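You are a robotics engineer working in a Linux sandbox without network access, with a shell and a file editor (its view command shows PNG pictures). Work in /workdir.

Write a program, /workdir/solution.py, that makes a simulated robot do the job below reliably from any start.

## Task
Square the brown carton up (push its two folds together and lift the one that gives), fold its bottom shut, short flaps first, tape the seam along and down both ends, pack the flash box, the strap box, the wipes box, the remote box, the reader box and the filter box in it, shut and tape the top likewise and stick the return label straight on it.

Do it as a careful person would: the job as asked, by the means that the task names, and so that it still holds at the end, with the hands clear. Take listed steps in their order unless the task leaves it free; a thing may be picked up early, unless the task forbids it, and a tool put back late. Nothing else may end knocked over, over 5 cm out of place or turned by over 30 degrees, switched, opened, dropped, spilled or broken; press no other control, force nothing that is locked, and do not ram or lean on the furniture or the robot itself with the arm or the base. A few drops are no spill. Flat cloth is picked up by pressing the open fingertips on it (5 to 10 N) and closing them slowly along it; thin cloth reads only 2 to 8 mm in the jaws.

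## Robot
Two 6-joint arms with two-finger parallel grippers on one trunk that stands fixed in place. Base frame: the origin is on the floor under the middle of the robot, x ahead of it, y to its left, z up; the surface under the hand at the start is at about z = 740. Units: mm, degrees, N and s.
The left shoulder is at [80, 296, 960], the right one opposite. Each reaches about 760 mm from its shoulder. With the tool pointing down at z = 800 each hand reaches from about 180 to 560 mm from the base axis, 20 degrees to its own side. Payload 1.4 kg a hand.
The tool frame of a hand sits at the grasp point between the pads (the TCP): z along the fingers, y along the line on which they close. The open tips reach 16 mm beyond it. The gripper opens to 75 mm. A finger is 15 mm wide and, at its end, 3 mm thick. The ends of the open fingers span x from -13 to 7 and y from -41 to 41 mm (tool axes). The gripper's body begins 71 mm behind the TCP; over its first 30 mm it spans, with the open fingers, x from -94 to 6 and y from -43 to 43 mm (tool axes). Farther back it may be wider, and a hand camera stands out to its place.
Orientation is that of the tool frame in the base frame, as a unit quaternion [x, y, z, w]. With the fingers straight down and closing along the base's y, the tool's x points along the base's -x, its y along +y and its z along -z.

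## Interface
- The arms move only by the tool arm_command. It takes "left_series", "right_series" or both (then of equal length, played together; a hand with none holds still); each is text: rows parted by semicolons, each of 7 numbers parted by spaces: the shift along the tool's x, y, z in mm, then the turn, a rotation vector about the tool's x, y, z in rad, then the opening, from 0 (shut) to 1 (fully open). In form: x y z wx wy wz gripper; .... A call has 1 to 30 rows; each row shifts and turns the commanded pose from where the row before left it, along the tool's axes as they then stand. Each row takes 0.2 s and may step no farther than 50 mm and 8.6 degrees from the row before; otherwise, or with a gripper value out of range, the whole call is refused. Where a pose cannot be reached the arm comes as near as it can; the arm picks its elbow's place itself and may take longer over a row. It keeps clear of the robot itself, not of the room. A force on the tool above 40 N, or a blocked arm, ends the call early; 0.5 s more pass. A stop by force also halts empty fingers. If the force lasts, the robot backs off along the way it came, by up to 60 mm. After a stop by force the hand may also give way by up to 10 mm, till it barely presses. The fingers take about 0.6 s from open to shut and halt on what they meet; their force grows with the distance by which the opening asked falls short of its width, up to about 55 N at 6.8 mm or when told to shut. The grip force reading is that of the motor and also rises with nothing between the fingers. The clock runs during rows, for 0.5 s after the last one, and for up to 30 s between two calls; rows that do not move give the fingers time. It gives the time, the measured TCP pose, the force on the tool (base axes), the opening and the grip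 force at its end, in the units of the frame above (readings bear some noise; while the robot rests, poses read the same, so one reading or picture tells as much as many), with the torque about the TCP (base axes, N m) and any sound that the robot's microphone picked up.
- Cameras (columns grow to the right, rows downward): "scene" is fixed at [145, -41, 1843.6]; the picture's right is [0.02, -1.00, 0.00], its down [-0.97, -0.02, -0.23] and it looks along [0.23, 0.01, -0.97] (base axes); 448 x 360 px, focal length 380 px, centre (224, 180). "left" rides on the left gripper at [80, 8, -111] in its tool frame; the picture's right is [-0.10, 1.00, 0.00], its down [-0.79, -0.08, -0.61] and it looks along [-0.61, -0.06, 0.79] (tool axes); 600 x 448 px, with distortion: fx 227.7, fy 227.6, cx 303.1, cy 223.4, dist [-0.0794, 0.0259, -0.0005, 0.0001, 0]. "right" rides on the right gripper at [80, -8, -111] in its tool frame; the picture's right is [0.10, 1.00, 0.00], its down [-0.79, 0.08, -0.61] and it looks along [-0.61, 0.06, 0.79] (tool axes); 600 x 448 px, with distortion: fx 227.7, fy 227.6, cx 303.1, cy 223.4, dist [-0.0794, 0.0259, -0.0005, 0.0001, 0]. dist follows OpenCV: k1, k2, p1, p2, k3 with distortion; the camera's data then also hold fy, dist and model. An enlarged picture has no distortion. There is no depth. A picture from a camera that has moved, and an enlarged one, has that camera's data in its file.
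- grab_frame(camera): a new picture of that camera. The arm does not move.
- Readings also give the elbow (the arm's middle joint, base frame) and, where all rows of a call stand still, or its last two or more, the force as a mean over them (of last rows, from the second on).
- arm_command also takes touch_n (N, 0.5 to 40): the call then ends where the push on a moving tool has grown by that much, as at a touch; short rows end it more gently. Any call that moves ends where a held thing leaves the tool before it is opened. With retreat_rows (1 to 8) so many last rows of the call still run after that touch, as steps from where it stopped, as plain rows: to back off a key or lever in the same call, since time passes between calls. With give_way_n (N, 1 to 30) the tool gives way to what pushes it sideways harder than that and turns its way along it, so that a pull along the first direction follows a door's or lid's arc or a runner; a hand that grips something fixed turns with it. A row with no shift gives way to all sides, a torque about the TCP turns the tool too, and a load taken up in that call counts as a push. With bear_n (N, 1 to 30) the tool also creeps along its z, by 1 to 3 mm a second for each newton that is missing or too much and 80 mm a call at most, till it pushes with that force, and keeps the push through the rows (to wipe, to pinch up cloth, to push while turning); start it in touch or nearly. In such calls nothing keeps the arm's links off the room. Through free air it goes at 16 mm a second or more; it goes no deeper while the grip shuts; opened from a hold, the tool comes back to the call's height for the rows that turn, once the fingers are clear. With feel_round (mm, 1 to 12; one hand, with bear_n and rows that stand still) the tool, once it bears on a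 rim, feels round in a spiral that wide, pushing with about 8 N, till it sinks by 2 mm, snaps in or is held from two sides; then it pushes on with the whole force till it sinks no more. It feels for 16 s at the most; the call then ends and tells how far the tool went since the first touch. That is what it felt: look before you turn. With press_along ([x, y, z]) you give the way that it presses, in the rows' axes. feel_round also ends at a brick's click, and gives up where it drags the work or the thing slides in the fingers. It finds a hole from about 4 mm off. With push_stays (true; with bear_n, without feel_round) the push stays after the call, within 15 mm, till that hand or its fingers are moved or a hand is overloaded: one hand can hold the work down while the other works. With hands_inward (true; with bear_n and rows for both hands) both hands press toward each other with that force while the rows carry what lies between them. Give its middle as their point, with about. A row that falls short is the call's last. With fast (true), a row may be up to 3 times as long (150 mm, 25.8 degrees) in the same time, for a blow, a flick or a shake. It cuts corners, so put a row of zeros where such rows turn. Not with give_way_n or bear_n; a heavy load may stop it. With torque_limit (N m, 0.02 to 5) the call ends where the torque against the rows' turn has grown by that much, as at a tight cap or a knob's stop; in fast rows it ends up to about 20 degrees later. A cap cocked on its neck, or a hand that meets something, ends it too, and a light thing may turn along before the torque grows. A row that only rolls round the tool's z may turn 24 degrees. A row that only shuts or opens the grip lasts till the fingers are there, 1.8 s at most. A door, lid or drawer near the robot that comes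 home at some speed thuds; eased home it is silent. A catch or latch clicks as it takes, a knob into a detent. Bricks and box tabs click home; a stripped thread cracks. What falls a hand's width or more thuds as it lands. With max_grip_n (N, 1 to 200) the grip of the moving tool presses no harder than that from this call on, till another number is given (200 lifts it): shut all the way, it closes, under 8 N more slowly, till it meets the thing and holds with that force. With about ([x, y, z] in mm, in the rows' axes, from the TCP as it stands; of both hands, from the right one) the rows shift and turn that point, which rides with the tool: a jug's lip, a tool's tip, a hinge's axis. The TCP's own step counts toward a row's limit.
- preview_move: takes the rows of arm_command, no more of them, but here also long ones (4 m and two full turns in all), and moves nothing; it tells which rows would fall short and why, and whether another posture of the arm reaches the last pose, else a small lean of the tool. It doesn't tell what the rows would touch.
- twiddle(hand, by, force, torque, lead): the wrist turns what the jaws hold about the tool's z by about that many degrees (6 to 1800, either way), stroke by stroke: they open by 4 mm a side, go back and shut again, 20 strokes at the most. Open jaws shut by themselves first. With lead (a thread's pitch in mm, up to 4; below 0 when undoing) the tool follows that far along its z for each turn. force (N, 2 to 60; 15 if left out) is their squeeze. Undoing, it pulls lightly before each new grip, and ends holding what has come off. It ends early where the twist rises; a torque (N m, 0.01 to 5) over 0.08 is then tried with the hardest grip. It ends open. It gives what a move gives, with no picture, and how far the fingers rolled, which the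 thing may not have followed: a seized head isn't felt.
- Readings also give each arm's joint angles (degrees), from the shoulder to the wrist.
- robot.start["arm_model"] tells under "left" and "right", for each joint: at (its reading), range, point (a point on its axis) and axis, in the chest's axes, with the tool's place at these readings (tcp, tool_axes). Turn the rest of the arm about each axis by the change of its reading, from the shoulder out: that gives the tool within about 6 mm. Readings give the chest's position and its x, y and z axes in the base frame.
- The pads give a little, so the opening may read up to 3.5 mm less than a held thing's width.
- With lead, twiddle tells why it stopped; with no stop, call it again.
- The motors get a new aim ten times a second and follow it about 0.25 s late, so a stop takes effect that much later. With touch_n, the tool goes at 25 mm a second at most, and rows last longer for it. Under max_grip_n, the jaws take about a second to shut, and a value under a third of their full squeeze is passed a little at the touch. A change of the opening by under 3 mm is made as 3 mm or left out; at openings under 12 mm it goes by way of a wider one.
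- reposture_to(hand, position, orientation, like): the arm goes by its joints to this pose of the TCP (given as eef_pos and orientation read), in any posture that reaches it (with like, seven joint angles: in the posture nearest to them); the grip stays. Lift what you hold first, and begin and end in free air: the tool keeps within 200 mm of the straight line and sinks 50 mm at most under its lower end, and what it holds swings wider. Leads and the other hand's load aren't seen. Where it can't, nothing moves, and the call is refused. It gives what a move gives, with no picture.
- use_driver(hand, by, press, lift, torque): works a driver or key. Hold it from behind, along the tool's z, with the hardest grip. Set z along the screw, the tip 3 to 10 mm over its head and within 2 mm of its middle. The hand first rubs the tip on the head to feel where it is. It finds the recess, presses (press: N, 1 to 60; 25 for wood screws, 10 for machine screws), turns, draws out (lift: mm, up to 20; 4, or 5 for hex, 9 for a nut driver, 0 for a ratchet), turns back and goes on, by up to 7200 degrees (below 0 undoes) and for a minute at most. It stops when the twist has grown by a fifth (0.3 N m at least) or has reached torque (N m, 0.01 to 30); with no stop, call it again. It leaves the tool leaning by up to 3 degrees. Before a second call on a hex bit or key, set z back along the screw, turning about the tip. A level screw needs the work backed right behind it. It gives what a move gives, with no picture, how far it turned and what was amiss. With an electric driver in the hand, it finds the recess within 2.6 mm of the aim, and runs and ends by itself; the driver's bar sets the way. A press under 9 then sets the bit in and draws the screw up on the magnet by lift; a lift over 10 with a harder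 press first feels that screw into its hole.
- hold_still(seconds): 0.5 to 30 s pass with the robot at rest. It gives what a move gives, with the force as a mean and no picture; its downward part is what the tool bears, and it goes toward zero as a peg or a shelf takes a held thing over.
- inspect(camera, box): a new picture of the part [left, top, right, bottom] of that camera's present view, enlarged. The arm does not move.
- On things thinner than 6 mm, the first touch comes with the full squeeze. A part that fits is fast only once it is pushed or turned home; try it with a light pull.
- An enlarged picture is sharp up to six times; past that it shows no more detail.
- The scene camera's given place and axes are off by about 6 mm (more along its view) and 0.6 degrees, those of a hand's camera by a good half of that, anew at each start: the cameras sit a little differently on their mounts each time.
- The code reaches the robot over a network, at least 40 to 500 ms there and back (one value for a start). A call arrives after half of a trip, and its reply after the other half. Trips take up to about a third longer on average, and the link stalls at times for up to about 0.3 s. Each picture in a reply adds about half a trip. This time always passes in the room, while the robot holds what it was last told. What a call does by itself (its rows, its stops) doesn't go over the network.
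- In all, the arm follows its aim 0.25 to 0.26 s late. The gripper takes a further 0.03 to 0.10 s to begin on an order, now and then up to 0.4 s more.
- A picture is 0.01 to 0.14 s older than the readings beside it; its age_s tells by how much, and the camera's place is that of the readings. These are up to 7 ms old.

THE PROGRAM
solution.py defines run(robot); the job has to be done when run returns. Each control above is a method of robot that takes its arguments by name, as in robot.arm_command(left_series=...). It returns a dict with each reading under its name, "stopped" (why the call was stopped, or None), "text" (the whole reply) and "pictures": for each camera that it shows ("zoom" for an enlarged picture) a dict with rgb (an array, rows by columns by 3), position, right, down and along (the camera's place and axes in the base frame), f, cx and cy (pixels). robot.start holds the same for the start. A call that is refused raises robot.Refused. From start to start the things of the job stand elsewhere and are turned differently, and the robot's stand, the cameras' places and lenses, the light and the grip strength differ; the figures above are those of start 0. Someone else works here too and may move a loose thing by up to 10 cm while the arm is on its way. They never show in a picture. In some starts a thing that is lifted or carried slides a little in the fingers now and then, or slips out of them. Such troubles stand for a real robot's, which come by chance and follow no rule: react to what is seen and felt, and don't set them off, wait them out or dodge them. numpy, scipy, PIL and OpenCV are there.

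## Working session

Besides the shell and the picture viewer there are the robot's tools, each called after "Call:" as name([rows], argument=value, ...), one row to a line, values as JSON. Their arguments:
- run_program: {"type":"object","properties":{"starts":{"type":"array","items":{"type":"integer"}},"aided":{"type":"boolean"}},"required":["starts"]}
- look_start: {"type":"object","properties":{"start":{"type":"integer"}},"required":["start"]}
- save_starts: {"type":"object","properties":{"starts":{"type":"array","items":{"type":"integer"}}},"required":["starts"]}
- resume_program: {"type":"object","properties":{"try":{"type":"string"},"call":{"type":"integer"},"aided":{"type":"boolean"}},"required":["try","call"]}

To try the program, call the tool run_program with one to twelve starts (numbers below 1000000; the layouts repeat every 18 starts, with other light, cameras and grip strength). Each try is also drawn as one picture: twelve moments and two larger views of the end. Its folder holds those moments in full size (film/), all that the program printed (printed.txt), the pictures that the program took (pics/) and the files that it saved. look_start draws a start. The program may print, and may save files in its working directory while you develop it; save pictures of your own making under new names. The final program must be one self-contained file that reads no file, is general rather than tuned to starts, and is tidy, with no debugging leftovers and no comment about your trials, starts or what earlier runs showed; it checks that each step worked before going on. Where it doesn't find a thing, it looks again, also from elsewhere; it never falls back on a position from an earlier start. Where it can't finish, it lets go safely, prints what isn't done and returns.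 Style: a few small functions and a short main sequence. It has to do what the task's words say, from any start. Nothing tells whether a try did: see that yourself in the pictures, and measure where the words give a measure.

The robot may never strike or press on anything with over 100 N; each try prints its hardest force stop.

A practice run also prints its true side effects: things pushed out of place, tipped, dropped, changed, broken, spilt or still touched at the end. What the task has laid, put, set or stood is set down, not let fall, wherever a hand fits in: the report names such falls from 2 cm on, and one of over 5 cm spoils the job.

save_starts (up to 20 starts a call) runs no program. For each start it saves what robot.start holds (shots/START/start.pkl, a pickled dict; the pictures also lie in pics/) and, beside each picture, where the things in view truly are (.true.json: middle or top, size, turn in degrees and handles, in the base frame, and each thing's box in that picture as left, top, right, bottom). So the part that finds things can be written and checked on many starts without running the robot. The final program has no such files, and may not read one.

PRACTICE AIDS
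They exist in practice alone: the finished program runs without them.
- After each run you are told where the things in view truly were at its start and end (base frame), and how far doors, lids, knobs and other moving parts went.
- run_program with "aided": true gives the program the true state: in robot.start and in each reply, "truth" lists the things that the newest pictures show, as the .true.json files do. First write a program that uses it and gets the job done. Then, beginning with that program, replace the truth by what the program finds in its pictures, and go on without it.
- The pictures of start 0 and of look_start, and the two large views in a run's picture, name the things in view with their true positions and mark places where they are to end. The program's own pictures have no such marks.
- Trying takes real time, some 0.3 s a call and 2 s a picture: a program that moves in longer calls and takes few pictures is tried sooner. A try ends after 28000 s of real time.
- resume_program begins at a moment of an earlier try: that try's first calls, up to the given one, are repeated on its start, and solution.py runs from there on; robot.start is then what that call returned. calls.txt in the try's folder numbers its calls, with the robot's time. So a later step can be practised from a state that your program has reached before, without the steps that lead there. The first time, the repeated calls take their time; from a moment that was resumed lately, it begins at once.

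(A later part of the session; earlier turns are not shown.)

```bash
cd /workdir; cat dev/steps.py; cat dev/exp_old.py
```

```text
from calib import *
def square(b,o,yaw=0):
    M=rot(Z,yaw); at=lambda x,y,z: V(*o[:2],0)+M@V(x,y,z)
    L=M@lean(42,10); R=M@lean(-42,28); low=V(-2,-19,17); g=35/75
    lt=lambda y,z,F=(0,0,0): tip(at(-32,y,z),L,0,M@V(*F))
    rt=lambda y,z,F=(0,0,0),R=R: tip(at(-32,y,z),R,g,M@V(*F),low)
    b.play({'left':b.jline('left',*lt(118,830)[:2],0),'right':b.jline('right',*rt(-272,830)[:2],g)})
    b.both([lt(118,760)],[rt(-272,760)])
    b.go('right',rt(-272,735),touch_n=4); zr=tipat(b,'right',low)[2]
    b.go('right',rt(-272,zr+7))
    b.go('left',lt(118,735),touch_n=4); zl=tipat(b,'left')[2]
    b.go('left',lt(117,zl,(0,0,-2)))
    b.go('right',rt(-257,zr+7,(0,3,0)),step=5); parts(b)
    def arc(th): return -110-150*np.cos(th*D),zr+2+150*np.sin(th*D)
    for th,F in((5,15),(10,15),(16,12),(30,6),(60,4),(88,3)):
        y,z=arc(th)
        b.both([lt(116,zl,(0,-F,-3))],[rt(y+3,z,(0,F,0))],step=6); parts(b)
    b.mem['sq']=(o,yaw,zr)
def over(b):
    o,yaw,zr=b.mem['sq']; M=rot(Z,yaw); at=lambda x,y,z: V(*o[:2],0)+M@V(x,y,z); g=35/75
    def rt(th,F,r=143): return tip(at(-25,-108-r*np.cos(th*D),744+r*np.sin(th*D)),M@lean(-42+max(0,th-90)*.5,20),g,M@V(*F))
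    b.go('right',rt(92,(0,2.5,-8)),step=5); parts(b)
    b.go('left',tip(at(-32,145,775),M@lean(42,10),0),tip(at(-32,300,900),lean(30,10),0),step=15); parts(b)
    for th,F in((110,(0,1,-7)),(128,(0,0,-4)),(146,(0,0,-3)),(120,(0,0,-2)),(90,(0,0,0))):
        b.go('right',rt(th,F),step=8); parts(b)
    b.go('right',rt(85,(0,0,0),190),step=8); parts(b)
H=('left','right'); S={'left':1,'right':-1}
def clamp(h,c,yaw,a,out=0,F=0,side=48,half=111.5):
    s=S[h]; M=rot(Z,yaw)
    return tip(c+M@V(0,s*(half+out),0),M@rot(Y,-a)@rot(X,-s*side)@DOWN,0,M@V(0,-s*F,0),V(-2,-3*s,16))
def carry(b,way,step=15,**k):
    b.both(*[[clamp(h,*w,**k) for w in way] for h in H],step=step)
def reach(b,c,yaw,a,up=90,**k):
    b.play({h:b.jline(h,*clamp(h,c+Z*up,yaw,a,35,**k)[:3]) for h in H})
    carry(b,[(c,yaw,a,20)],**k); carry(b,[(c,yaw,a,0,0),(c,yaw,a,0,5)],step=5,**k)
def leave(b,c,yaw,a,up=90,**k):
    carry(b,[(c,yaw,a,0,0),(c,yaw,a,25,0)],step=5,**k); carry(b,[(c+Z*up,yaw,a,35,0)],**k)
def shortflaps(b,c,yaw,zh,fwd=20):
    M=rot(Z,yaw)
    def w(h,be,r=62,lift=0):
        s=S[h]; d=V(0,-s*np.sin(be*D),np.cos(be*D)); n=V(0,s*np.cos(be*D),np.sin(be*D))
        side=np.interp(be,(0,80,150),(45,30,18)); f=np.interp(be,(0,60,150),(fwd,8,3))
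        return tip(V(*c[:2],zh)+M@(V(0,s*110,0)+d*r+n*(1.5+lift)),M@rot(Y,-f)@rot(X,-s*side)@DOWN@rot(Z,90*s),0,M@(-n*(2 if be>10 and not lift else 0)))
    b.log([[int(margin(h,*w(h,be)[:2])) for be in(0,30,60,90,150)] for h in H])
    b.play({h:b.jline(h,*w(h,0,lift=30)[:3]) for h in H})
    for bs in((0,20,40),(60,75,90),(105,120,135),(150,)):
        b.both(*[[w(h,be) for be in bs] for h in H],step=10); carton(b)
    b.both(*[[w(h,be,lift=1) for be in(130,110,90)]+[w(h,90,lift=120)] for h in H],step=10); carton(b)
def hug(h,c,yaw,a,out=0,F=0,side=27,half=111.5):
    s=S[h]; M=rot(Z,yaw)
    return tip(c+M@V(0,s*(half+out),0),M@rot(Y,-a)@rot(X,-s*side)@DOWN,0,M@V(0,-s*F,0),V(-2,-4*s,14))
def hugs(b,way,step=15,tag='',**k):
    b.both(*[[hug(h,*w,**k) for w in way] for h in H],step=step,tag=tag)
def hugon(b,c,yaw,a,up=70,F=9,**k):
    b.play({h:b.jline(h,*hug(h,c+Z*up,yaw,a,35,**k)[:3]) for h in H})
    hugs(b,[(c,yaw,a,20)],**k); hugs(b,[(c,yaw,a,0,0),(c,yaw,a,0,F)],step=5,**k)
def hugoff(b,c,yaw,a,up=70,a1=None,**k):
    hugs(b,[(c,yaw,a,0,0),(c,yaw,a,25,0)],step=5,**k); hugs(b,[(c+Z*up,yaw,a if a1 is None else a1,35,0)],**k)
def quarter(b,c,yaw,end,yaw1,far,a0=60,F=9):
    """turn by 90 deg, the near end up; far: how far the far lower edge lies beyond the grip"""
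    hugon(b,c,yaw,a0,F=F); carton(b); low=c[2]-740
    for ts in((0,),(15,30),(45,60),(75,90)):
        way=[]
        for t in ts:
            p=c+(V(*end,0)-c)*t/90; p[2]=740+low*np.cos(t*D)+far*np.sin(t*D)+16
            way.append((p,yaw+(yaw1-yaw)*t/90,a0-t,0,F))
        hugs(b,way); parts(b)
    p=V(*end,740+far-2); hugs(b,[(p,yaw1,a0-90,0,F)],step=4); carton(b)
    hugoff(b,p,yaw1,a0-90,60,0); parts(b)
def cpose(b):
    T=b.truth; l,r=[V(*T[f'brown carton {h} wall']['centre']) for h in H]
    return (l+r)/2,np.arctan2(r[0]-l[0],l[1]-r[1])/D
def shift(b,c,yaw,c1,yaw1,a=15,F=7):
    hugon(b,c,yaw,a,F=F); hugs(b,[(c+Z*14,yaw,a,0,F),(c1+Z*14,yaw1,a,0,F),(c1-Z*3,yaw1,a,0,F)],step=10); hugoff(b,c1,yaw1,a,110,25)
def caz(b):
    c,yaw=cpose(b); return V(*c[:2],0),yaw-90
def swivel(b,c,az,c1,az1,z,fwd=40):
    """drag the carton by its far long flap"""
    w=lambda c,az,up,g: (c+rot(Z,az)@V(0,74,z+up),rot(Z,az)@lean(0,fwd),g)
    b.jmove('left',*w(c,az,45,.6)); b.go('left',w(c,az,0,.6),step=10); b.go('left',w(c,az,0,0))
    b.go('left',*[w(c+(c1-c)*k/8,az+(az1-az)*k/8,3,0) for k in range(9)],w(c1,az1,0,0),step=10,turn=4)
    b.go('left',w(c1,az1,0,.6)); b.go('left',w(c1,az1,50,.6))
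def gunspot(b):
    t=b.truth['red tape gun']; G=rot(Z,t['yaw']); return V(*t['centre'])-G@V(94,17,0),t['yaw']
def gunpick(b,o,yaw,phi,flip,gf):
    G=rot(Z,yaw); R=G@lean(0,phi)@rot(Z,flip); p=o+G@V(gf,0,0); p[2]=767
    b.log('pick margin',margin('right',p,R),margin('right',p+Z*90,R))
    b.jmove('right',p+Z*90,R,.8); b.go('right',(p,R,.8),step=12); b.hold(.5); b.go('right',(p,R,0))
    o=V(*o[:2],769); b.mem['gun']=(R.T@(o+G@ROLLER-p),R.T@G); b.load['right']=[(4.6,R.T@(o+G@V(60,10,4)-p))]
def gunlie(b,o,yaw,up): return gunway(b,V(*o[:2],769+up)+rot(Z,yaw)@ROLLER,rot(Z,yaw))
def gundrop(b,o,yaw):
    b.go('right',gunlie(b,o,yaw,4),step=8); b.load['right']=[]; b.go('right',gunlie(b,o,yaw,0))
    b.go('right',(None,None,.8)); b.by('right',Z*90,step=15); del b.mem['gun']
def flapway(h,c,az,zh,be,s,r=60,lift=0,F=2,over=0):
    k=S[h]; M=rot(Z,az); d=V(0,-k*np.sin(be*D),np.cos(be*D)); n=V(0,k*np.cos(be*D),np.sin(be*D))
    return tip(V(*c[:2],zh)+M@(V(s,k*(74-over),0)+d*r+n*(1.5+lift)),M@rot(Z,30 if k>0 else -5)@rot(X,-k*55)@DOWN,0,M@(-n*F),V(-2,-3*k,16))
def longflaps(b,c,az,zh):
    ss={'left':-25,'right':15}
    b.log([[int(margin(h,*flapway(h,c,az,zh,be,ss[h])[:2])) for be in(0,30,60,90)] for h in H])
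    b.play({h:b.jline(h,*flapway(h,c,az,zh,0,ss[h],r=100,lift=35,F=0)[:3]) for h in H})
    b.both(*[[flapway(h,c,az,zh,0,ss[h],lift=20,F=0)] for h in H],step=15)
    for bs in((0,15,30),(45,60),(75,90)):
        b.both(*[[flapway(h,c,az,zh,be,ss[h],F=min(4.5,be/14)) for be in bs] for h in H],step=8); parts(b)
def caz(b):
    t=b.truth['brown carton inside']; return V(*t['top'][:2],0),(t['yaw']+135)%180-135
def longflaps(b,c,az,zh):
    sw=lambda h,be: -15-S[h]*np.interp(be,(55,80),(0,18))
    b.play({h:b.jline(h,*flapway(h,c,az,zh,0,-15,r=100,lift=35,F=0)[:3]) for h in H})
    b.both(*[[flapway(h,c,az,zh,0,-15,r=66,lift=l,F=0) for l in(20,2)] for h in H],step=10)
    for bs in((0,8,15),(22,30),(45,60),(75,90)):
        b.both(*[[flapway(h,c,az,zh,be,sw(h,be),r=63,F=5.5) for be in bs] for h in H],step=8); parts(b)
def flaps(b,tag=''):
    b.truth={k:v for k,v in b.truth.items() if 'carton' not in k}; b.grab('scene'); b.grab('left'); b.grab('right')
    b.log('>>',tag,b.last['t'],' '.join(''.join(w[0] for w in k.split()[2:])+'=%.1f'%v['now'] for k,v in sorted(b.truth.items()) if 'now' in v),b.truth.get('brown carton inside'),[v for k,v in b.truth.items() if 'tape' in k and k!='red tape gun'])
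def shortflaps(b,c,yaw,zh,deep=138,fwd=20):
    M=rot(Z,yaw)
    def w(h,be,r=62,lift=0):
        s=S[h]; d=V(0,-s*np.sin(be*D),np.cos(be*D)); n=V(0,s*np.cos(be*D),np.sin(be*D))
        side=np.interp(be,(0,80,150,170),(45,30,18,8)); f=np.interp(be,(0,60,150),(fwd,8,3))
        return tip(V(*c[:2],zh)+M@(V(0,s*110,0)+d*r+n*(1.5+lift)),M@rot(Y,-f)@rot(X,-s*side)@DOWN@rot(Z,90*s),0,M@(-n*(3 if be>5 and not lift else 0)))
    b.play({h:b.jline(h,*w(h,0,lift=30)[:3]) for h in H})
    b.both(*[[w(h,x) for x in np.linspace(0,deep,12)] for h in H],step=10); b.hold(9); flaps(b)
    b.log([np.arctan2(110-S[h]*(M.T@(tipat(b,h)-c))[1],tipat(b,h)[2]-zh)/D for h in H])
    b.both(*[[w(h,be,lift=2) for be in(125,105,85)]+[w(h,90,lift=120)] for h in H],step=10); flaps(b)
def home(b,hs=H): b.play({h:b.jline(h,*fk(h,V(-20,0,110,60,90,0)),0) for h in hs})
def pin(b,s,y,F,up=0,Fy=0,Fs=0):
    c,az=b.mem['c']; M=rot(Z,az)
    return tip(V(*c[:2],b.mem['top']+up)+M@V(s,y,0),M@rot(Z,22)@rot(X,-59)@DOWN,0,M@V(Fs,Fy,-F),V(-2,-3,16))
def gw(b,s,z,al,F=(0,0),y=0):
    c,az=b.mem['c']; M=rot(Z,az)
    return gunway(b,V(*c[:2],b.mem['top']+z)+M@V(s,y,0),gunaxes(az,al),M@V(F[0],0,F[1]))
def gunrel(b,tag=''):
    c,az=b.mem['c']; M=rot(Z,az); P,G=gunnow(b); G=M.T@G
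    b.log('   roller',tag,M.T@(P-V(*c[:2],b.mem['top'])),'al %.1f'%(np.arctan2(-G[2,0],G[2,1])/D),'n',G[:,2]/D,'F',M.T@b.F('right'))
def sidelook(b,P,C,r=70):
    """left camera near C (carton frame) sees P, the hand staying left of the seam"""
    c,az=b.mem['c']; M=rot(Z,az); o=V(*c[:2],b.mem['top']); P=o+M@V(*P); C0=o+M@V(*C); h='left'
    rng=np.random.default_rng(0); best=(9e9,None); q0=b.q(h)
    for _ in range(9000):
        q=rng.uniform(LO+8,HI-8); q[0]=rng.uniform(-30,45); q[1]=rng.uniform(0,70); q[2]=rng.uniform(30,150)
        p,R=fk(h,q); C=p+R@V(80,8,-111); v=R.T@unit(P-C)
        if min(p[2],C[2]-30)<850 or min(p[0],C[0])<230 or min((M.T@(a-o))[1] for a in(p,C,p+R@V(-90,0,-90)))<115 or v@unit(V(-.2,0,.95))<.75 or v[0]<-.45 or max(p[0],C[0])>650: continue
        k=np.linalg.norm(C-C0)
        if k<best[0]: best=(k,(p,R))
    b.log('look',best[0]); b.jmove(h,*best[1],0); b.hold(.5); return zoomat(b,h,P,r)
def endlooks(b):
    c,az=b.mem['c']; M=rot(Z,az); o=V(*c[:2],b.mem['top']); b.view(o,170)
    P=o+M@V(110,0,-25); h='left'; rng=np.random.default_rng(0); best=(9e9,None)
    for _ in range(14000):
        q=rng.uniform(LO+8,HI-8); q[0]=rng.uniform(-10,45); q[1]=rng.uniform(30,90); q[2]=rng.uniform(25,100)
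        p,R=fk(h,q); C=p+R@V(80,8,-111); v=R.T@unit(P-C); pts=np.array([p+R@TIP,C,p+R@V(-90,0,-90)]); loc=(pts-o)@M
        if pts[:,2].min()<850 or ((loc[:,1]<115)&(loc[:,2]<40)).any() or v@unit(V(-.4,0,.9))<.75 or v[0]<-.85 or (v[0]>-.65 and abs(v[1])<.45) or (pts[:,0]>590+(pts[:,2]-740)*.45).any(): continue
        k=-unit(C-P)@M[:,0]
        if k<best[0]: best=(k,(p,R))
    b.log('look',best[0]); b.jmove(h,*best[1],0); b.hold(.5); return zoomat(b,h,P,70)
def quarter2(b,c,yaw,end,far,a0=62,F=8,half=76.5,c1=None):
    k=dict(half=half); low=c[2]-740
    hugon(b,c,yaw,a0,F=F,up=60,**k); way=[]
    for t in range(0,91,15):
        p=c+(V(*end,0)-c)*t/90; p[2]=740+low*np.cos(t*D)+far*np.sin(t*D)+14
        way.append((p,yaw*max(0,1-t/45),a0-t,0,F))
    hugs(b,way,**k); parts(b)
    p=V(*end,740+far-2); hugs(b,[(p,0,a0-90,0,F)],step=4,**k)
    hugoff(b,p,0,a0-90,40,0,**k); parts(b)
BOX={'flash':(52,88,40),'strap':(44,90,32),'wipes':(48,76,28),'remote':(40,74,26),'reader':(42,66,22),'filter':(54,54,20)}
def corridor(a): return np.interp(a,(-20,-10,0,10,20,30,40),(-30,-11,8,27,45,61,75))
def packbox(b,name,c,az,y,floor,a0,off,a1,s=None):
    """a0: lean at the pick; off: grip's place along the box; a1: lean at the set-down"""
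    t=b.truth[name+' box']; w,l,h=BOX[name]; yaw=(t['yaw']+180)%180-90; G=rot(Z,yaw); M=rot(Z,az); L='left'
    up=max(h-4,22); p=V(*t['centre'])+G@V(off,0,up-h/2); R=lean(0,a0,yaw); g=min(1,(w+24)/75)
    b.jmove(L,p+G@V(-20,0,70),R,g); b.go(L,(p+Z*35,R,g),(p,R,g),step=12); b.go(L,(p,R,0),max_grip_n=15); b.hold(.5)
    b.go(L,(p+Z*30,R,0),(p+G@V(-20,0,70),R,0),step=12); b.hold(1,'held',[L])
    s=corridor(a1) if s is None else s; tl=-y*.36
    at=lambda s,y,z,a,tl: (V(*c[:2],z)+M@V(s,y,0),lean(tl,a,az),0)
    ae=max(a1,24); se=min(corridor(ae)+4,98-l/2+off)
    b.jmove(L,V(390,230,985),lean(0,max(a0,15),-10),0); b.jmove(L,*at(se,0,985,ae,0))
    zz=floor+up+2
    am=(ae+a1)/2; way=[at(se,0,930,ae,0),at(corridor(am),0,880,am,0),at(s,y*.5,840,a1,tl*.5),at(s,y,zz+30,a1,tl),at(s,y,zz,a1,tl)]
    b.go(L,*way,step=10); b.hold(.5); g=(w+10)/75; b.go(L,(None,None,g)); b.view(c+Z*800,130)
    b.go(L,*[(p,R,g) for p,R,_ in way[-2::-1]],(*at(se,0,985,ae,0)[:2],g),step=15)
    b.jmove(L,V(390,230,985),lean(0,15,-10)); b.view(c+Z*800,130); c1,az1=caz(b); t=b.truth[name+' box']
    b.log('>>',name,'carton',c1,az1,'box',rot(Z,-az1)@(V(*t['centre'])-c1),t['yaw']-az1,t['tilt']); return c1,az1
def corridor(a): return np.interp(a,(-25,-15,0,10,20,30,40),(-48,-30,3,22,41,58,74))
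def packbox(b,name,c,az,y,floor,a0,a1,s=None):
    t=b.truth[name+' box']; w,l,h=BOX[name]; yaw=(t['yaw']+180)%180-90; G=rot(Z,yaw); M=rot(Z,az); L='left'
    up=max(h-4,22); p=V(*t['centre'])+G@V(0,0,up-h/2); R=lean(0,a0,yaw); g=min(1,(w+24)/75)
    b.jmove(L,p+G@V(-20,0,70),R,g); b.go(L,(p+Z*35,R,g),(p,R,g),step=12); b.go(L,(p,R,0),max_grip_n=25); b.hold(.5)
    b.go(L,(p+Z*30,R,0),(p+G@V(-20,0,70),R,0),step=12)
    s=corridor(a1) if s is None else s; tl=-y*.42
    at=lambda s,y,z,a,tl: (V(*c[:2],z)+M@V(s,y,0),lean(tl,a,az),0)
    ae=max(a1,5); se=corridor(ae)
    b.jmove(L,V(360,230,985),lean(0,max(a0,15),-45),0); b.jmove(L,*at(se,0,980,ae,-8))
    zz=floor+up+4
    way=[at(se,0,900,ae,0),at(s,y*.3,840,a1,tl*.3),at(s,y,zz+30,a1,tl),at(s,y,zz,a1,tl)]
    b.go(L,*way,step=10); b.hold(.5); g=(w+8)/75; b.go(L,(None,None,g))
    b.go(L,*[(p,R,g) for p,R,_ in way[-2::-1]],(*at(se,0,960,ae,-8)[:2],g),step=15)
    b.jmove(L,V(360,260,985),lean(0,15,-20)); b.view(c+Z*800,130); c1,az1=caz(b); t=b.truth[name+' box']
    b.log('>>',name,'carton',c1,az1,'box',rot(Z,-az1)@(V(*t['centre'])-c1),t['yaw']-az1,t['tilt']); return c1,az1
def shove(b,c,az):
    M=rot(Z,az); L='left'; g=56/75
    at=lambda s,z,a: tip(V(*c[:2],z)+M@V(s,0,0),lean(0,a,az),g,None,V(3,0,16))
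    b.jmove(L,*at(72,935,38)[:2],g); b.go(L,at(76,850,38),at(78,760,38),step=12)
    b.go(L,at(60,759,28),at(40,758,18),at(20,758,8),at(-3,758,-3),step=6); b.go(L,at(4,765,0),at(8,850,2),at(20,935,12),step=12)
    b.jmove(L,V(360,260,985),lean(0,15,-20)); b.view(c+Z*800,130); c1,az1=caz(b)
    b.log('>> shove',c1,az1,[rot(Z,-az1)@(V(*b.truth[n+' box']['centre'])-c1) for n in('remote','wipes')]); return c1,az1
def topshort(b,c,yaw,zh,deep):
    M=rot(Z,yaw)
    def w(h,be,r=62,lift=0):
        s=S[h]; d=V(0,-s*np.sin(be*D),np.cos(be*D)); n=V(0,s*np.cos(be*D),np.sin(be*D))
        side=np.interp(be,(0,80,150,170),(45,30,18,8)); f=np.interp(be,(0,60,150),(20,8,3))
        return tip(V(*c[:2],zh)+M@(V(0,s*110,0)+d*r+n*(1.5+lift)),M@rot(Y,-f)@rot(X,-s*side)@DOWN@rot(Z,90*s),0,M@(-n*(3 if be>5 and not lift else 0)))
    b.play({h:b.jline(h,*w(h,0,r=100,lift=30)[:3]) for h in H}); b.both(*[[w(h,0,lift=20)] for h in H])
    b.both(*[[w(h,min(x,deep[h])) for x in np.linspace(0,138,12)] for h in H],step=10); b.hold(9); flaps(b)
    b.both(*[[w(h,min(be,deep[h]),lift=2) for be in(125,105,85)]+[w(h,90,lift=120)] for h in H],step=10); flaps(b)
def swivel(b,h,c,az,c1,az1,z,fwd=45):
    w=lambda c,az,up,g: (c+rot(Z,az)@V(0,S[h]*77,z+up),rot(Z,az)@lean(0,fwd),g)
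    b.jmove(h,*w(c,az,55,.6)); b.go(h,w(c,az,0,.6),step=10); b.go(h,w(c,az,0,0),max_grip_n=200)
    b.go(h,*[w(c+(c1-c)*k/8,az+(az1-az)*k/8,3,0) for k in range(9)],w(c1,az1,0,0),step=10,turn=4)
    b.go(h,w(c1,az1,0,.6)); b.go(h,w(c1,az1,55,.6))
def caz(b,near=-45):
    t=b.truth['brown carton inside']; return V(*t['top'][:2],0),(t['yaw']-near+90)%180-90+near
def packbox(b,name,c,az,y,floor,a0,a1,tl):
    t=b.truth[name+' box']; w,l,h=BOX[name]; yaw=(t['yaw']+180)%180-90; G=rot(Z,yaw); M=rot(Z,az); L='left'
    up=max(h+1,22); off=max(0,l/2-36); p=V(*t['centre'])+G@V(off,0,up-h/2); R=lean(0,a0,yaw); g=min(1,(w+24)/75)
    b.jmove(L,p+G@V(-20,0,70),R,g); b.go(L,(p+Z*35,R,g),(p,R,g),step=12); b.go(L,(p,R,0),max_grip_n=25); b.hold(.5)
    b.go(L,(p+Z*30,R,0),(p+G@V(-20,0,70),R,0),step=12)
    s=np.interp(a1,(10,20,28,35),(22,40,53,62))-16*np.sin(a1*D); tl=-np.sign(y)*tl
    at=lambda s,y,z,a,tl: (V(*c[:2],z)+M@V(s,y,0),lean(tl,a,az),0)
    b.jmove(L,V(360,230,985),lean(0,max(a0,15),az/2),0); b.jmove(L,*at(s+10,0,980,a1,0))
    zz=floor+up+6
    way=[at(s+10,0,865,a1,0),at(s,y*.3,835,a1,tl*.3),at(s,y,max(zz+12,812),a1,tl),at(s,y,zz,a1,tl)]
    b.go(L,*way,step=10); b.hold(.5); g=(w+8)/75; b.go(L,(None,None,g))
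    b.go(L,*[(p,R,g) for p,R,_ in way[-2::-1]],(*at(s+10,0,960,a1,0)[:2],g),step=15)
    b.jmove(L,V(360,260,985),lean(0,15,-20)); b.view(c+Z*800,130); c1,az1=caz(b,az); t=b.truth[name+' box']
    b.log('>>',name,'carton',c1,az1,'box',rot(Z,-az1)@(V(*t['centre'])-c1),t['yaw']-az1,t['tilt']); return c1,az1
def packbox(b,name,c,az,y,floor,a0,a1,tl,s=55):
    t=b.truth[name+' box']; w,l,h=BOX[name]; yaw=(t['yaw']+180)%180-90; G=rot(Z,yaw); M=rot(Z,az); L='left'
    up=max(h-4,22); p=V(*t['centre'])+G@V(0,0,up-h/2)+V(0,5,0); R=lean(0,a0,yaw); g=min(1,(w+24)/75)
    b.jmove(L,p+G@V(-20,0,70),R,g); b.go(L,(p+Z*35,R,g),(p,R,g),step=12); b.go(L,(p,R,0),max_grip_n=25); b.hold(.5)
    b.go(L,(p+Z*30,R,0),(p+G@V(-20,0,70),R,0),step=12)
    s=s-(up-h/2)*np.sin((a1-a0)*D); tl=-np.sign(y)*tl
    at=lambda s,y,z,a,tl: (V(*c[:2],z)+M@V(s,y,0),lean(tl,a,az),0)
    b.jmove(L,V(360,230,985),lean(0,max(a0,15),az/2),0); b.jmove(L,*at(s-3,0,980,a1,0))
    zz=floor+up+6+l/2*abs(np.sin((a1-a0)*D))*.5
    way=[at(s-3,0,865,a1,0),at(s-3,y*.3,835,a1,tl*.3),at(s,y,max(zz+12,812),a1,tl),at(s,y,zz,a1,tl)]
    b.go(L,*way,step=10); b.hold(.5); g=(w+8)/75; b.go(L,(None,None,g))
    b.go(L,*[(p,R,g) for p,R,_ in way[-2::-1]],(*at(s-3,0,960,a1,0)[:2],g),step=15)
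    b.jmove(L,V(360,260,985),lean(0,15,-20)); b.view(c+Z*800,130); c1,az1=caz(b,az); t=b.truth[name+' box']
    b.log('>>',name,'carton',c1,az1,'box',rot(Z,-az1)@(V(*t['centre'])-c1),t['yaw']-az1,t['tilt']); return c1,az1
def presser(c,az,s,y,z,F,a=25,tl=-4):
    M=rot(Z,az); return tip(V(*c[:2],z)+M@V(s,y,0),lean(tl,a,az),0,M@V(*F))
def planq(b,c,az,zh=843):
    L,R=H; fw=lambda h,be,s,**k: flapway(h,c,az,zh,be,s,**k)
    b.play({L:b.jline(L,*presser(c,az,-58,28,950,(0,0,0))[:3]),R:b.jline(R,*fw(R,0,-15,r=100,lift=35,F=0)[:3])})
    b.go(L,presser(c,az,-58,28,875,(0,0,0)),presser(c,az,-52,28,845,(0,0,-3)),presser(c,az,-50,28,826,(0,0,-13)),step=8); flaps(b,'short held')
    b.go(R,*[fw(R,0,-15,r=66,lift=l,F=0) for l in(20,2)],step=10)
    b.go(R,*[fw(R,be,-15,r=63,F=4.5) for be in(0,8,15,22,30)],step=8); flaps(b,'30')
    b.go(R,*[fw(R,be,np.interp(be,(30,80),(-15,15)),r=60,F=5.5) for be in(45,60,75,90)],fw(R,90,15,r=60,F=12),step=8); flaps(b,'90')
    b.go(L,presser(c,az,-52,28,850,(0,0,0)),presser(c,az,-70,32,950,(0,0,0)),step=12)
    b.jmove(L,*fw(L,0,-15,r=120,lift=45,F=0)[:3]); flaps(b,'left out')
    b.go(L,*[fw(L,0,-15,r=66,lift=l,F=0) for l in(20,2)],step=10)
    b.go(L,*[fw(L,be,-15,r=63,F=4.5) for be in(0,8,15,22,30)],step=8); flaps(b,'30')
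    b.go(L,*[fw(L,be,np.interp(be,(30,80),(-15,-33)),r=63,F=5.5) for be in(45,60,75,90)],step=8); flaps(b,'90')
def stroke(b,y):
    L,R=H; g=lambda s,z,al,F=(0,0): gw(b,s,z,al,F,y)
    b.jmove(R,*gw(b,150,120,55,y=-110)[:3]); b.jmove(R,*g(150,50,62)[:3]); b.go(R,g(150,0,70),g(140,-52,82)); gunrel(b); gun(b)
    b.go(R,g(127,-52,82),step=5); b.both([pin(b,-40,-14,12,Fs=5)],[g(121.5,-52,82,(-9,0))],step=5); gunrel(b)
    b.go(R,g(121.5,-8,82,(-9,0)),step=3); gunrel(b)
    b.both([pin(b,-40,-14,12)],[g(124,16,80)],step=5); b.go(R,g(100,18,76),g(100,11.5,76,(0,-7)),step=4); gunrel(b)
    b.go(R,g(60,11.5,68,(0,-7)),g(30,11.5,58,(0,-7)),step=4); gunrel(b); flaps(b)
    b.go(L,pin(b,-40,-14,0,up=12),pin(b,-20,50,0,up=12),pin(b,-20,50,12),step=10)
    b.go(R,g(-40,11.5,50,(0,-7)),g(-100,11.5,42,(0,-7)),step=4); gunrel(b)
    b.go(R,g(-104,14,42),g(-126,14,40),g(-126,-14,38),step=4)
    b.both([pin(b,-20,50,20,Fs=-5)],[g(-121.5,-14,38,(9,0))],step=5); b.go(R,g(-121.5,-60,38,(9,0)),step=4); gunrel(b)
    b.go(R,g(-121.5,-60,52,(9,0)),turn=1.5); b.both([pin(b,-20,50,12)],[g(-140,-55,52)],step=5); b.go(R,g(-150,40,50)); flaps(b)
    b.go(L,pin(b,-20,50,0,up=5),pin(b,-20,110,0,up=70))
def flat(yaw,pitch,flip=1):
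    """tool pointing along yaw, pitched down, its jaws closing upright"""
    return rot(Z,yaw)@rot(Y,pitch)@frame(X,y=Z*flip)
def planq(b,c,az,zh=843):
    L,R=H; fw=lambda h,be,s,**k: flapway(h,c,az,zh,be,s,**k); M=rot(Z,az)
    def held(F):
        w=fw(R,90,15,r=58); return w[:3]+((M@V(*F),w[3][1]),)
    b.play({L:b.jline(L,*presser(c,az,-58,28,950,(0,0,0))[:3]),R:b.jline(R,*fw(R,0,-15,r=100,lift=35,F=0)[:3])})
    b.go(L,presser(c,az,-58,28,875,(0,0,0)),presser(c,az,-52,28,845,(0,0,-3)),presser(c,az,-50,28,826,(0,0,-13)),step=8)
    b.go(R,*[fw(R,0,-15,r=66,lift=l,F=0) for l in(20,2)],step=10)
    b.both([presser(c,az,-50,28,826,(0,-4,-13))]*5,[fw(R,be,-15,r=64,F=5) for be in(0,8,15,22,30)],step=8); flaps(b,'30')
    b.go(R,*[fw(R,be,np.interp(be,(30,80),(-15,15)),r=62,F=5.5) for be in(45,60,75,90)],held((0,0,-15)),step=8); flaps(b,'90')
    b.go(L,presser(c,az,-52,28,850,(0,0,0)),presser(c,az,-70,32,950,(0,0,0)),step=12)
    b.jmove(L,*fw(L,0,-15,r=120,lift=45,F=0)[:3])
    b.go(L,*[fw(L,0,-15,r=66,lift=l,F=0) for l in(20,2)],step=10)
    b.both([fw(L,be,-15,r=64,F=5) for be in(0,8,15,22,30)],[held((0,4,-15))]*5,step=8); flaps(b,'30')
    b.both([fw(L,be,np.interp(be,(30,80),(-15,-33)),r=63,F=5.5) for be in(45,60,75,90)],[held((0,f,-12)) for f in(3,2,1,0)],step=8); flaps(b,'90')
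def label(b,c,az,top=845.5):
    L,R=H; b.grab('scene'); t=b.truth['return label']; o=V(*t['centre'])+V(0,5,0); yaw=t['yaw']+90; G=rot(Z,yaw); M=rot(Z,az)
    p=o+G@V(-57,0,5); T=flat(yaw,25,-1); g=.45
    b.jmove(R,p+G@V(-35,0,80),T,g); b.go(R,(p+G@V(-35,0,10),T,g),(p,T,g),step=10); b.go(R,(p,T,0))
    b.go(R,(p+G@V(-25,0,25),T,0),(p+G@V(-25,0,60),T,0),(p+G@V(-10,0,140),T,0),step=8)
    at=lambda s,z,y=-30: V(*c[:2],top)+M@V(s,y,z)
    def lab(tag):
        b.truth.pop('return label',0); b.view(at(0,0),150); t=b.truth.get('return label'); zoomat(b,R,at(0,0),130)
        if t: b.log('>>',tag,M.T@(V(*t['centre'])-at(0,0,0)),t['yaw']+90-az,t['tilt'],t['foot_top_z'])
    T=flat(az,28,-1); w=lambda s,z,g=0: tip(at(s,z),T,g)
    b.jmove(R,*w(-45,120)[:3]); b.go(R,w(-45,80),step=10); lab('above')
    b.go(R,w(-45,62),step=3); lab('touch')
    b.go(R,w(-52,45),w(-60,25),w(-64,6),step=3); lab('down')
    pr=lambda s,z,F: tip(at(s,z),M@lean(35,15),0,V(0,0,-F),V(-2,-3,16))
    b.jmove(L,*pr(15,60,0)[:3]); b.go(L,pr(15,2,0),pr(15,0,8),step=8); lab('pressed')
    b.go(R,w(-64,8,.15)); lab('opened'); b.go(R,w(-100,15,.15),w(-130,50,.15),step=4); lab('out'); home(b,[R])
    b.go(L,pr(-75,0,8),pr(-75,10,0),pr(-10,10,0),pr(-10,0,8),pr(32,0,8),pr(32,60,0),step=6); home(b); lab('end')
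from steps import *
def run(robot):
    b=Bot(robot); b.grab('scene'); c,az=caz(b,0); e=V(0,2,0); L,R=H
    for a in(('flash',28,748,28,32,17),('strap',-27,748,28,32,17),('wipes',-36,780,12,24,13,50),('remote',42,788,12,24,13,50)):
        c,az=packbox(b,a[0],c+e,az,*a[1:])
    home(b); swivel(b,'right',c,az,V(385,25,0),90,900); home(b); b.view(c+Z*800,130); c,az=caz(b,-90); b.log(c,az)
    for a in(('reader',31,748,20,26,17,48),('filter',-29,748,20,26,17,48)):
        if abs(az+90)>10: c,az=V(385,25,0),-90
        c,az=packbox(b,a[0],c+e,az,*a[1:])
    if abs(az+90)>10: c,az=V(385,25,0),-90
    home(b); topshort(b,c,az+90,839,dict(right=145,left=100)); home(b); b.view(c+Z*800,130)
    swivel(b,'left',c,az,V(450,40,0),-22,900); home(b); b.view(c+Z*800,160); c,az=caz(b,-22); b.log(c,az)
    if abs(az+22)>10: c,az=V(450,40,0),-22
    c=c+V(0,5,0); b.hold(); planq(b,c,az); b.view(c+Z*800,160)
    b.mem['c']=(c,az); b.mem['top']=845.5
    b.go(L,pin(b,-40,11,5),pin(b,-40,-14,3),pin(b,-40,-14,12),step=5)
    b.go(R,flapway(R,c,az,843,90,15,F=0,lift=3),flapway(R,c,az,843,90,15,r=10,F=0,lift=90)); home(b,[R]); flaps(b); gun(b)
    o,yaw=gunspot(b); gunpick(b,o,yaw,15,180,50); b.go(R,gunlie(b,o,yaw,40),gunlie(b,o,yaw,230),step=15); b.hold()
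    stroke(b,16); home(b,[L])
    b.go(R,gw(b,-100,70,50),gw(b,100,130,55,y=-60)); b.jmove(R,*gunlie(b,o,yaw,230)[:3]); gundrop(b,o,yaw); home(b); b.view(c+Z*800,160); gun(b)
    b.hold(); label(b,c,az)
```

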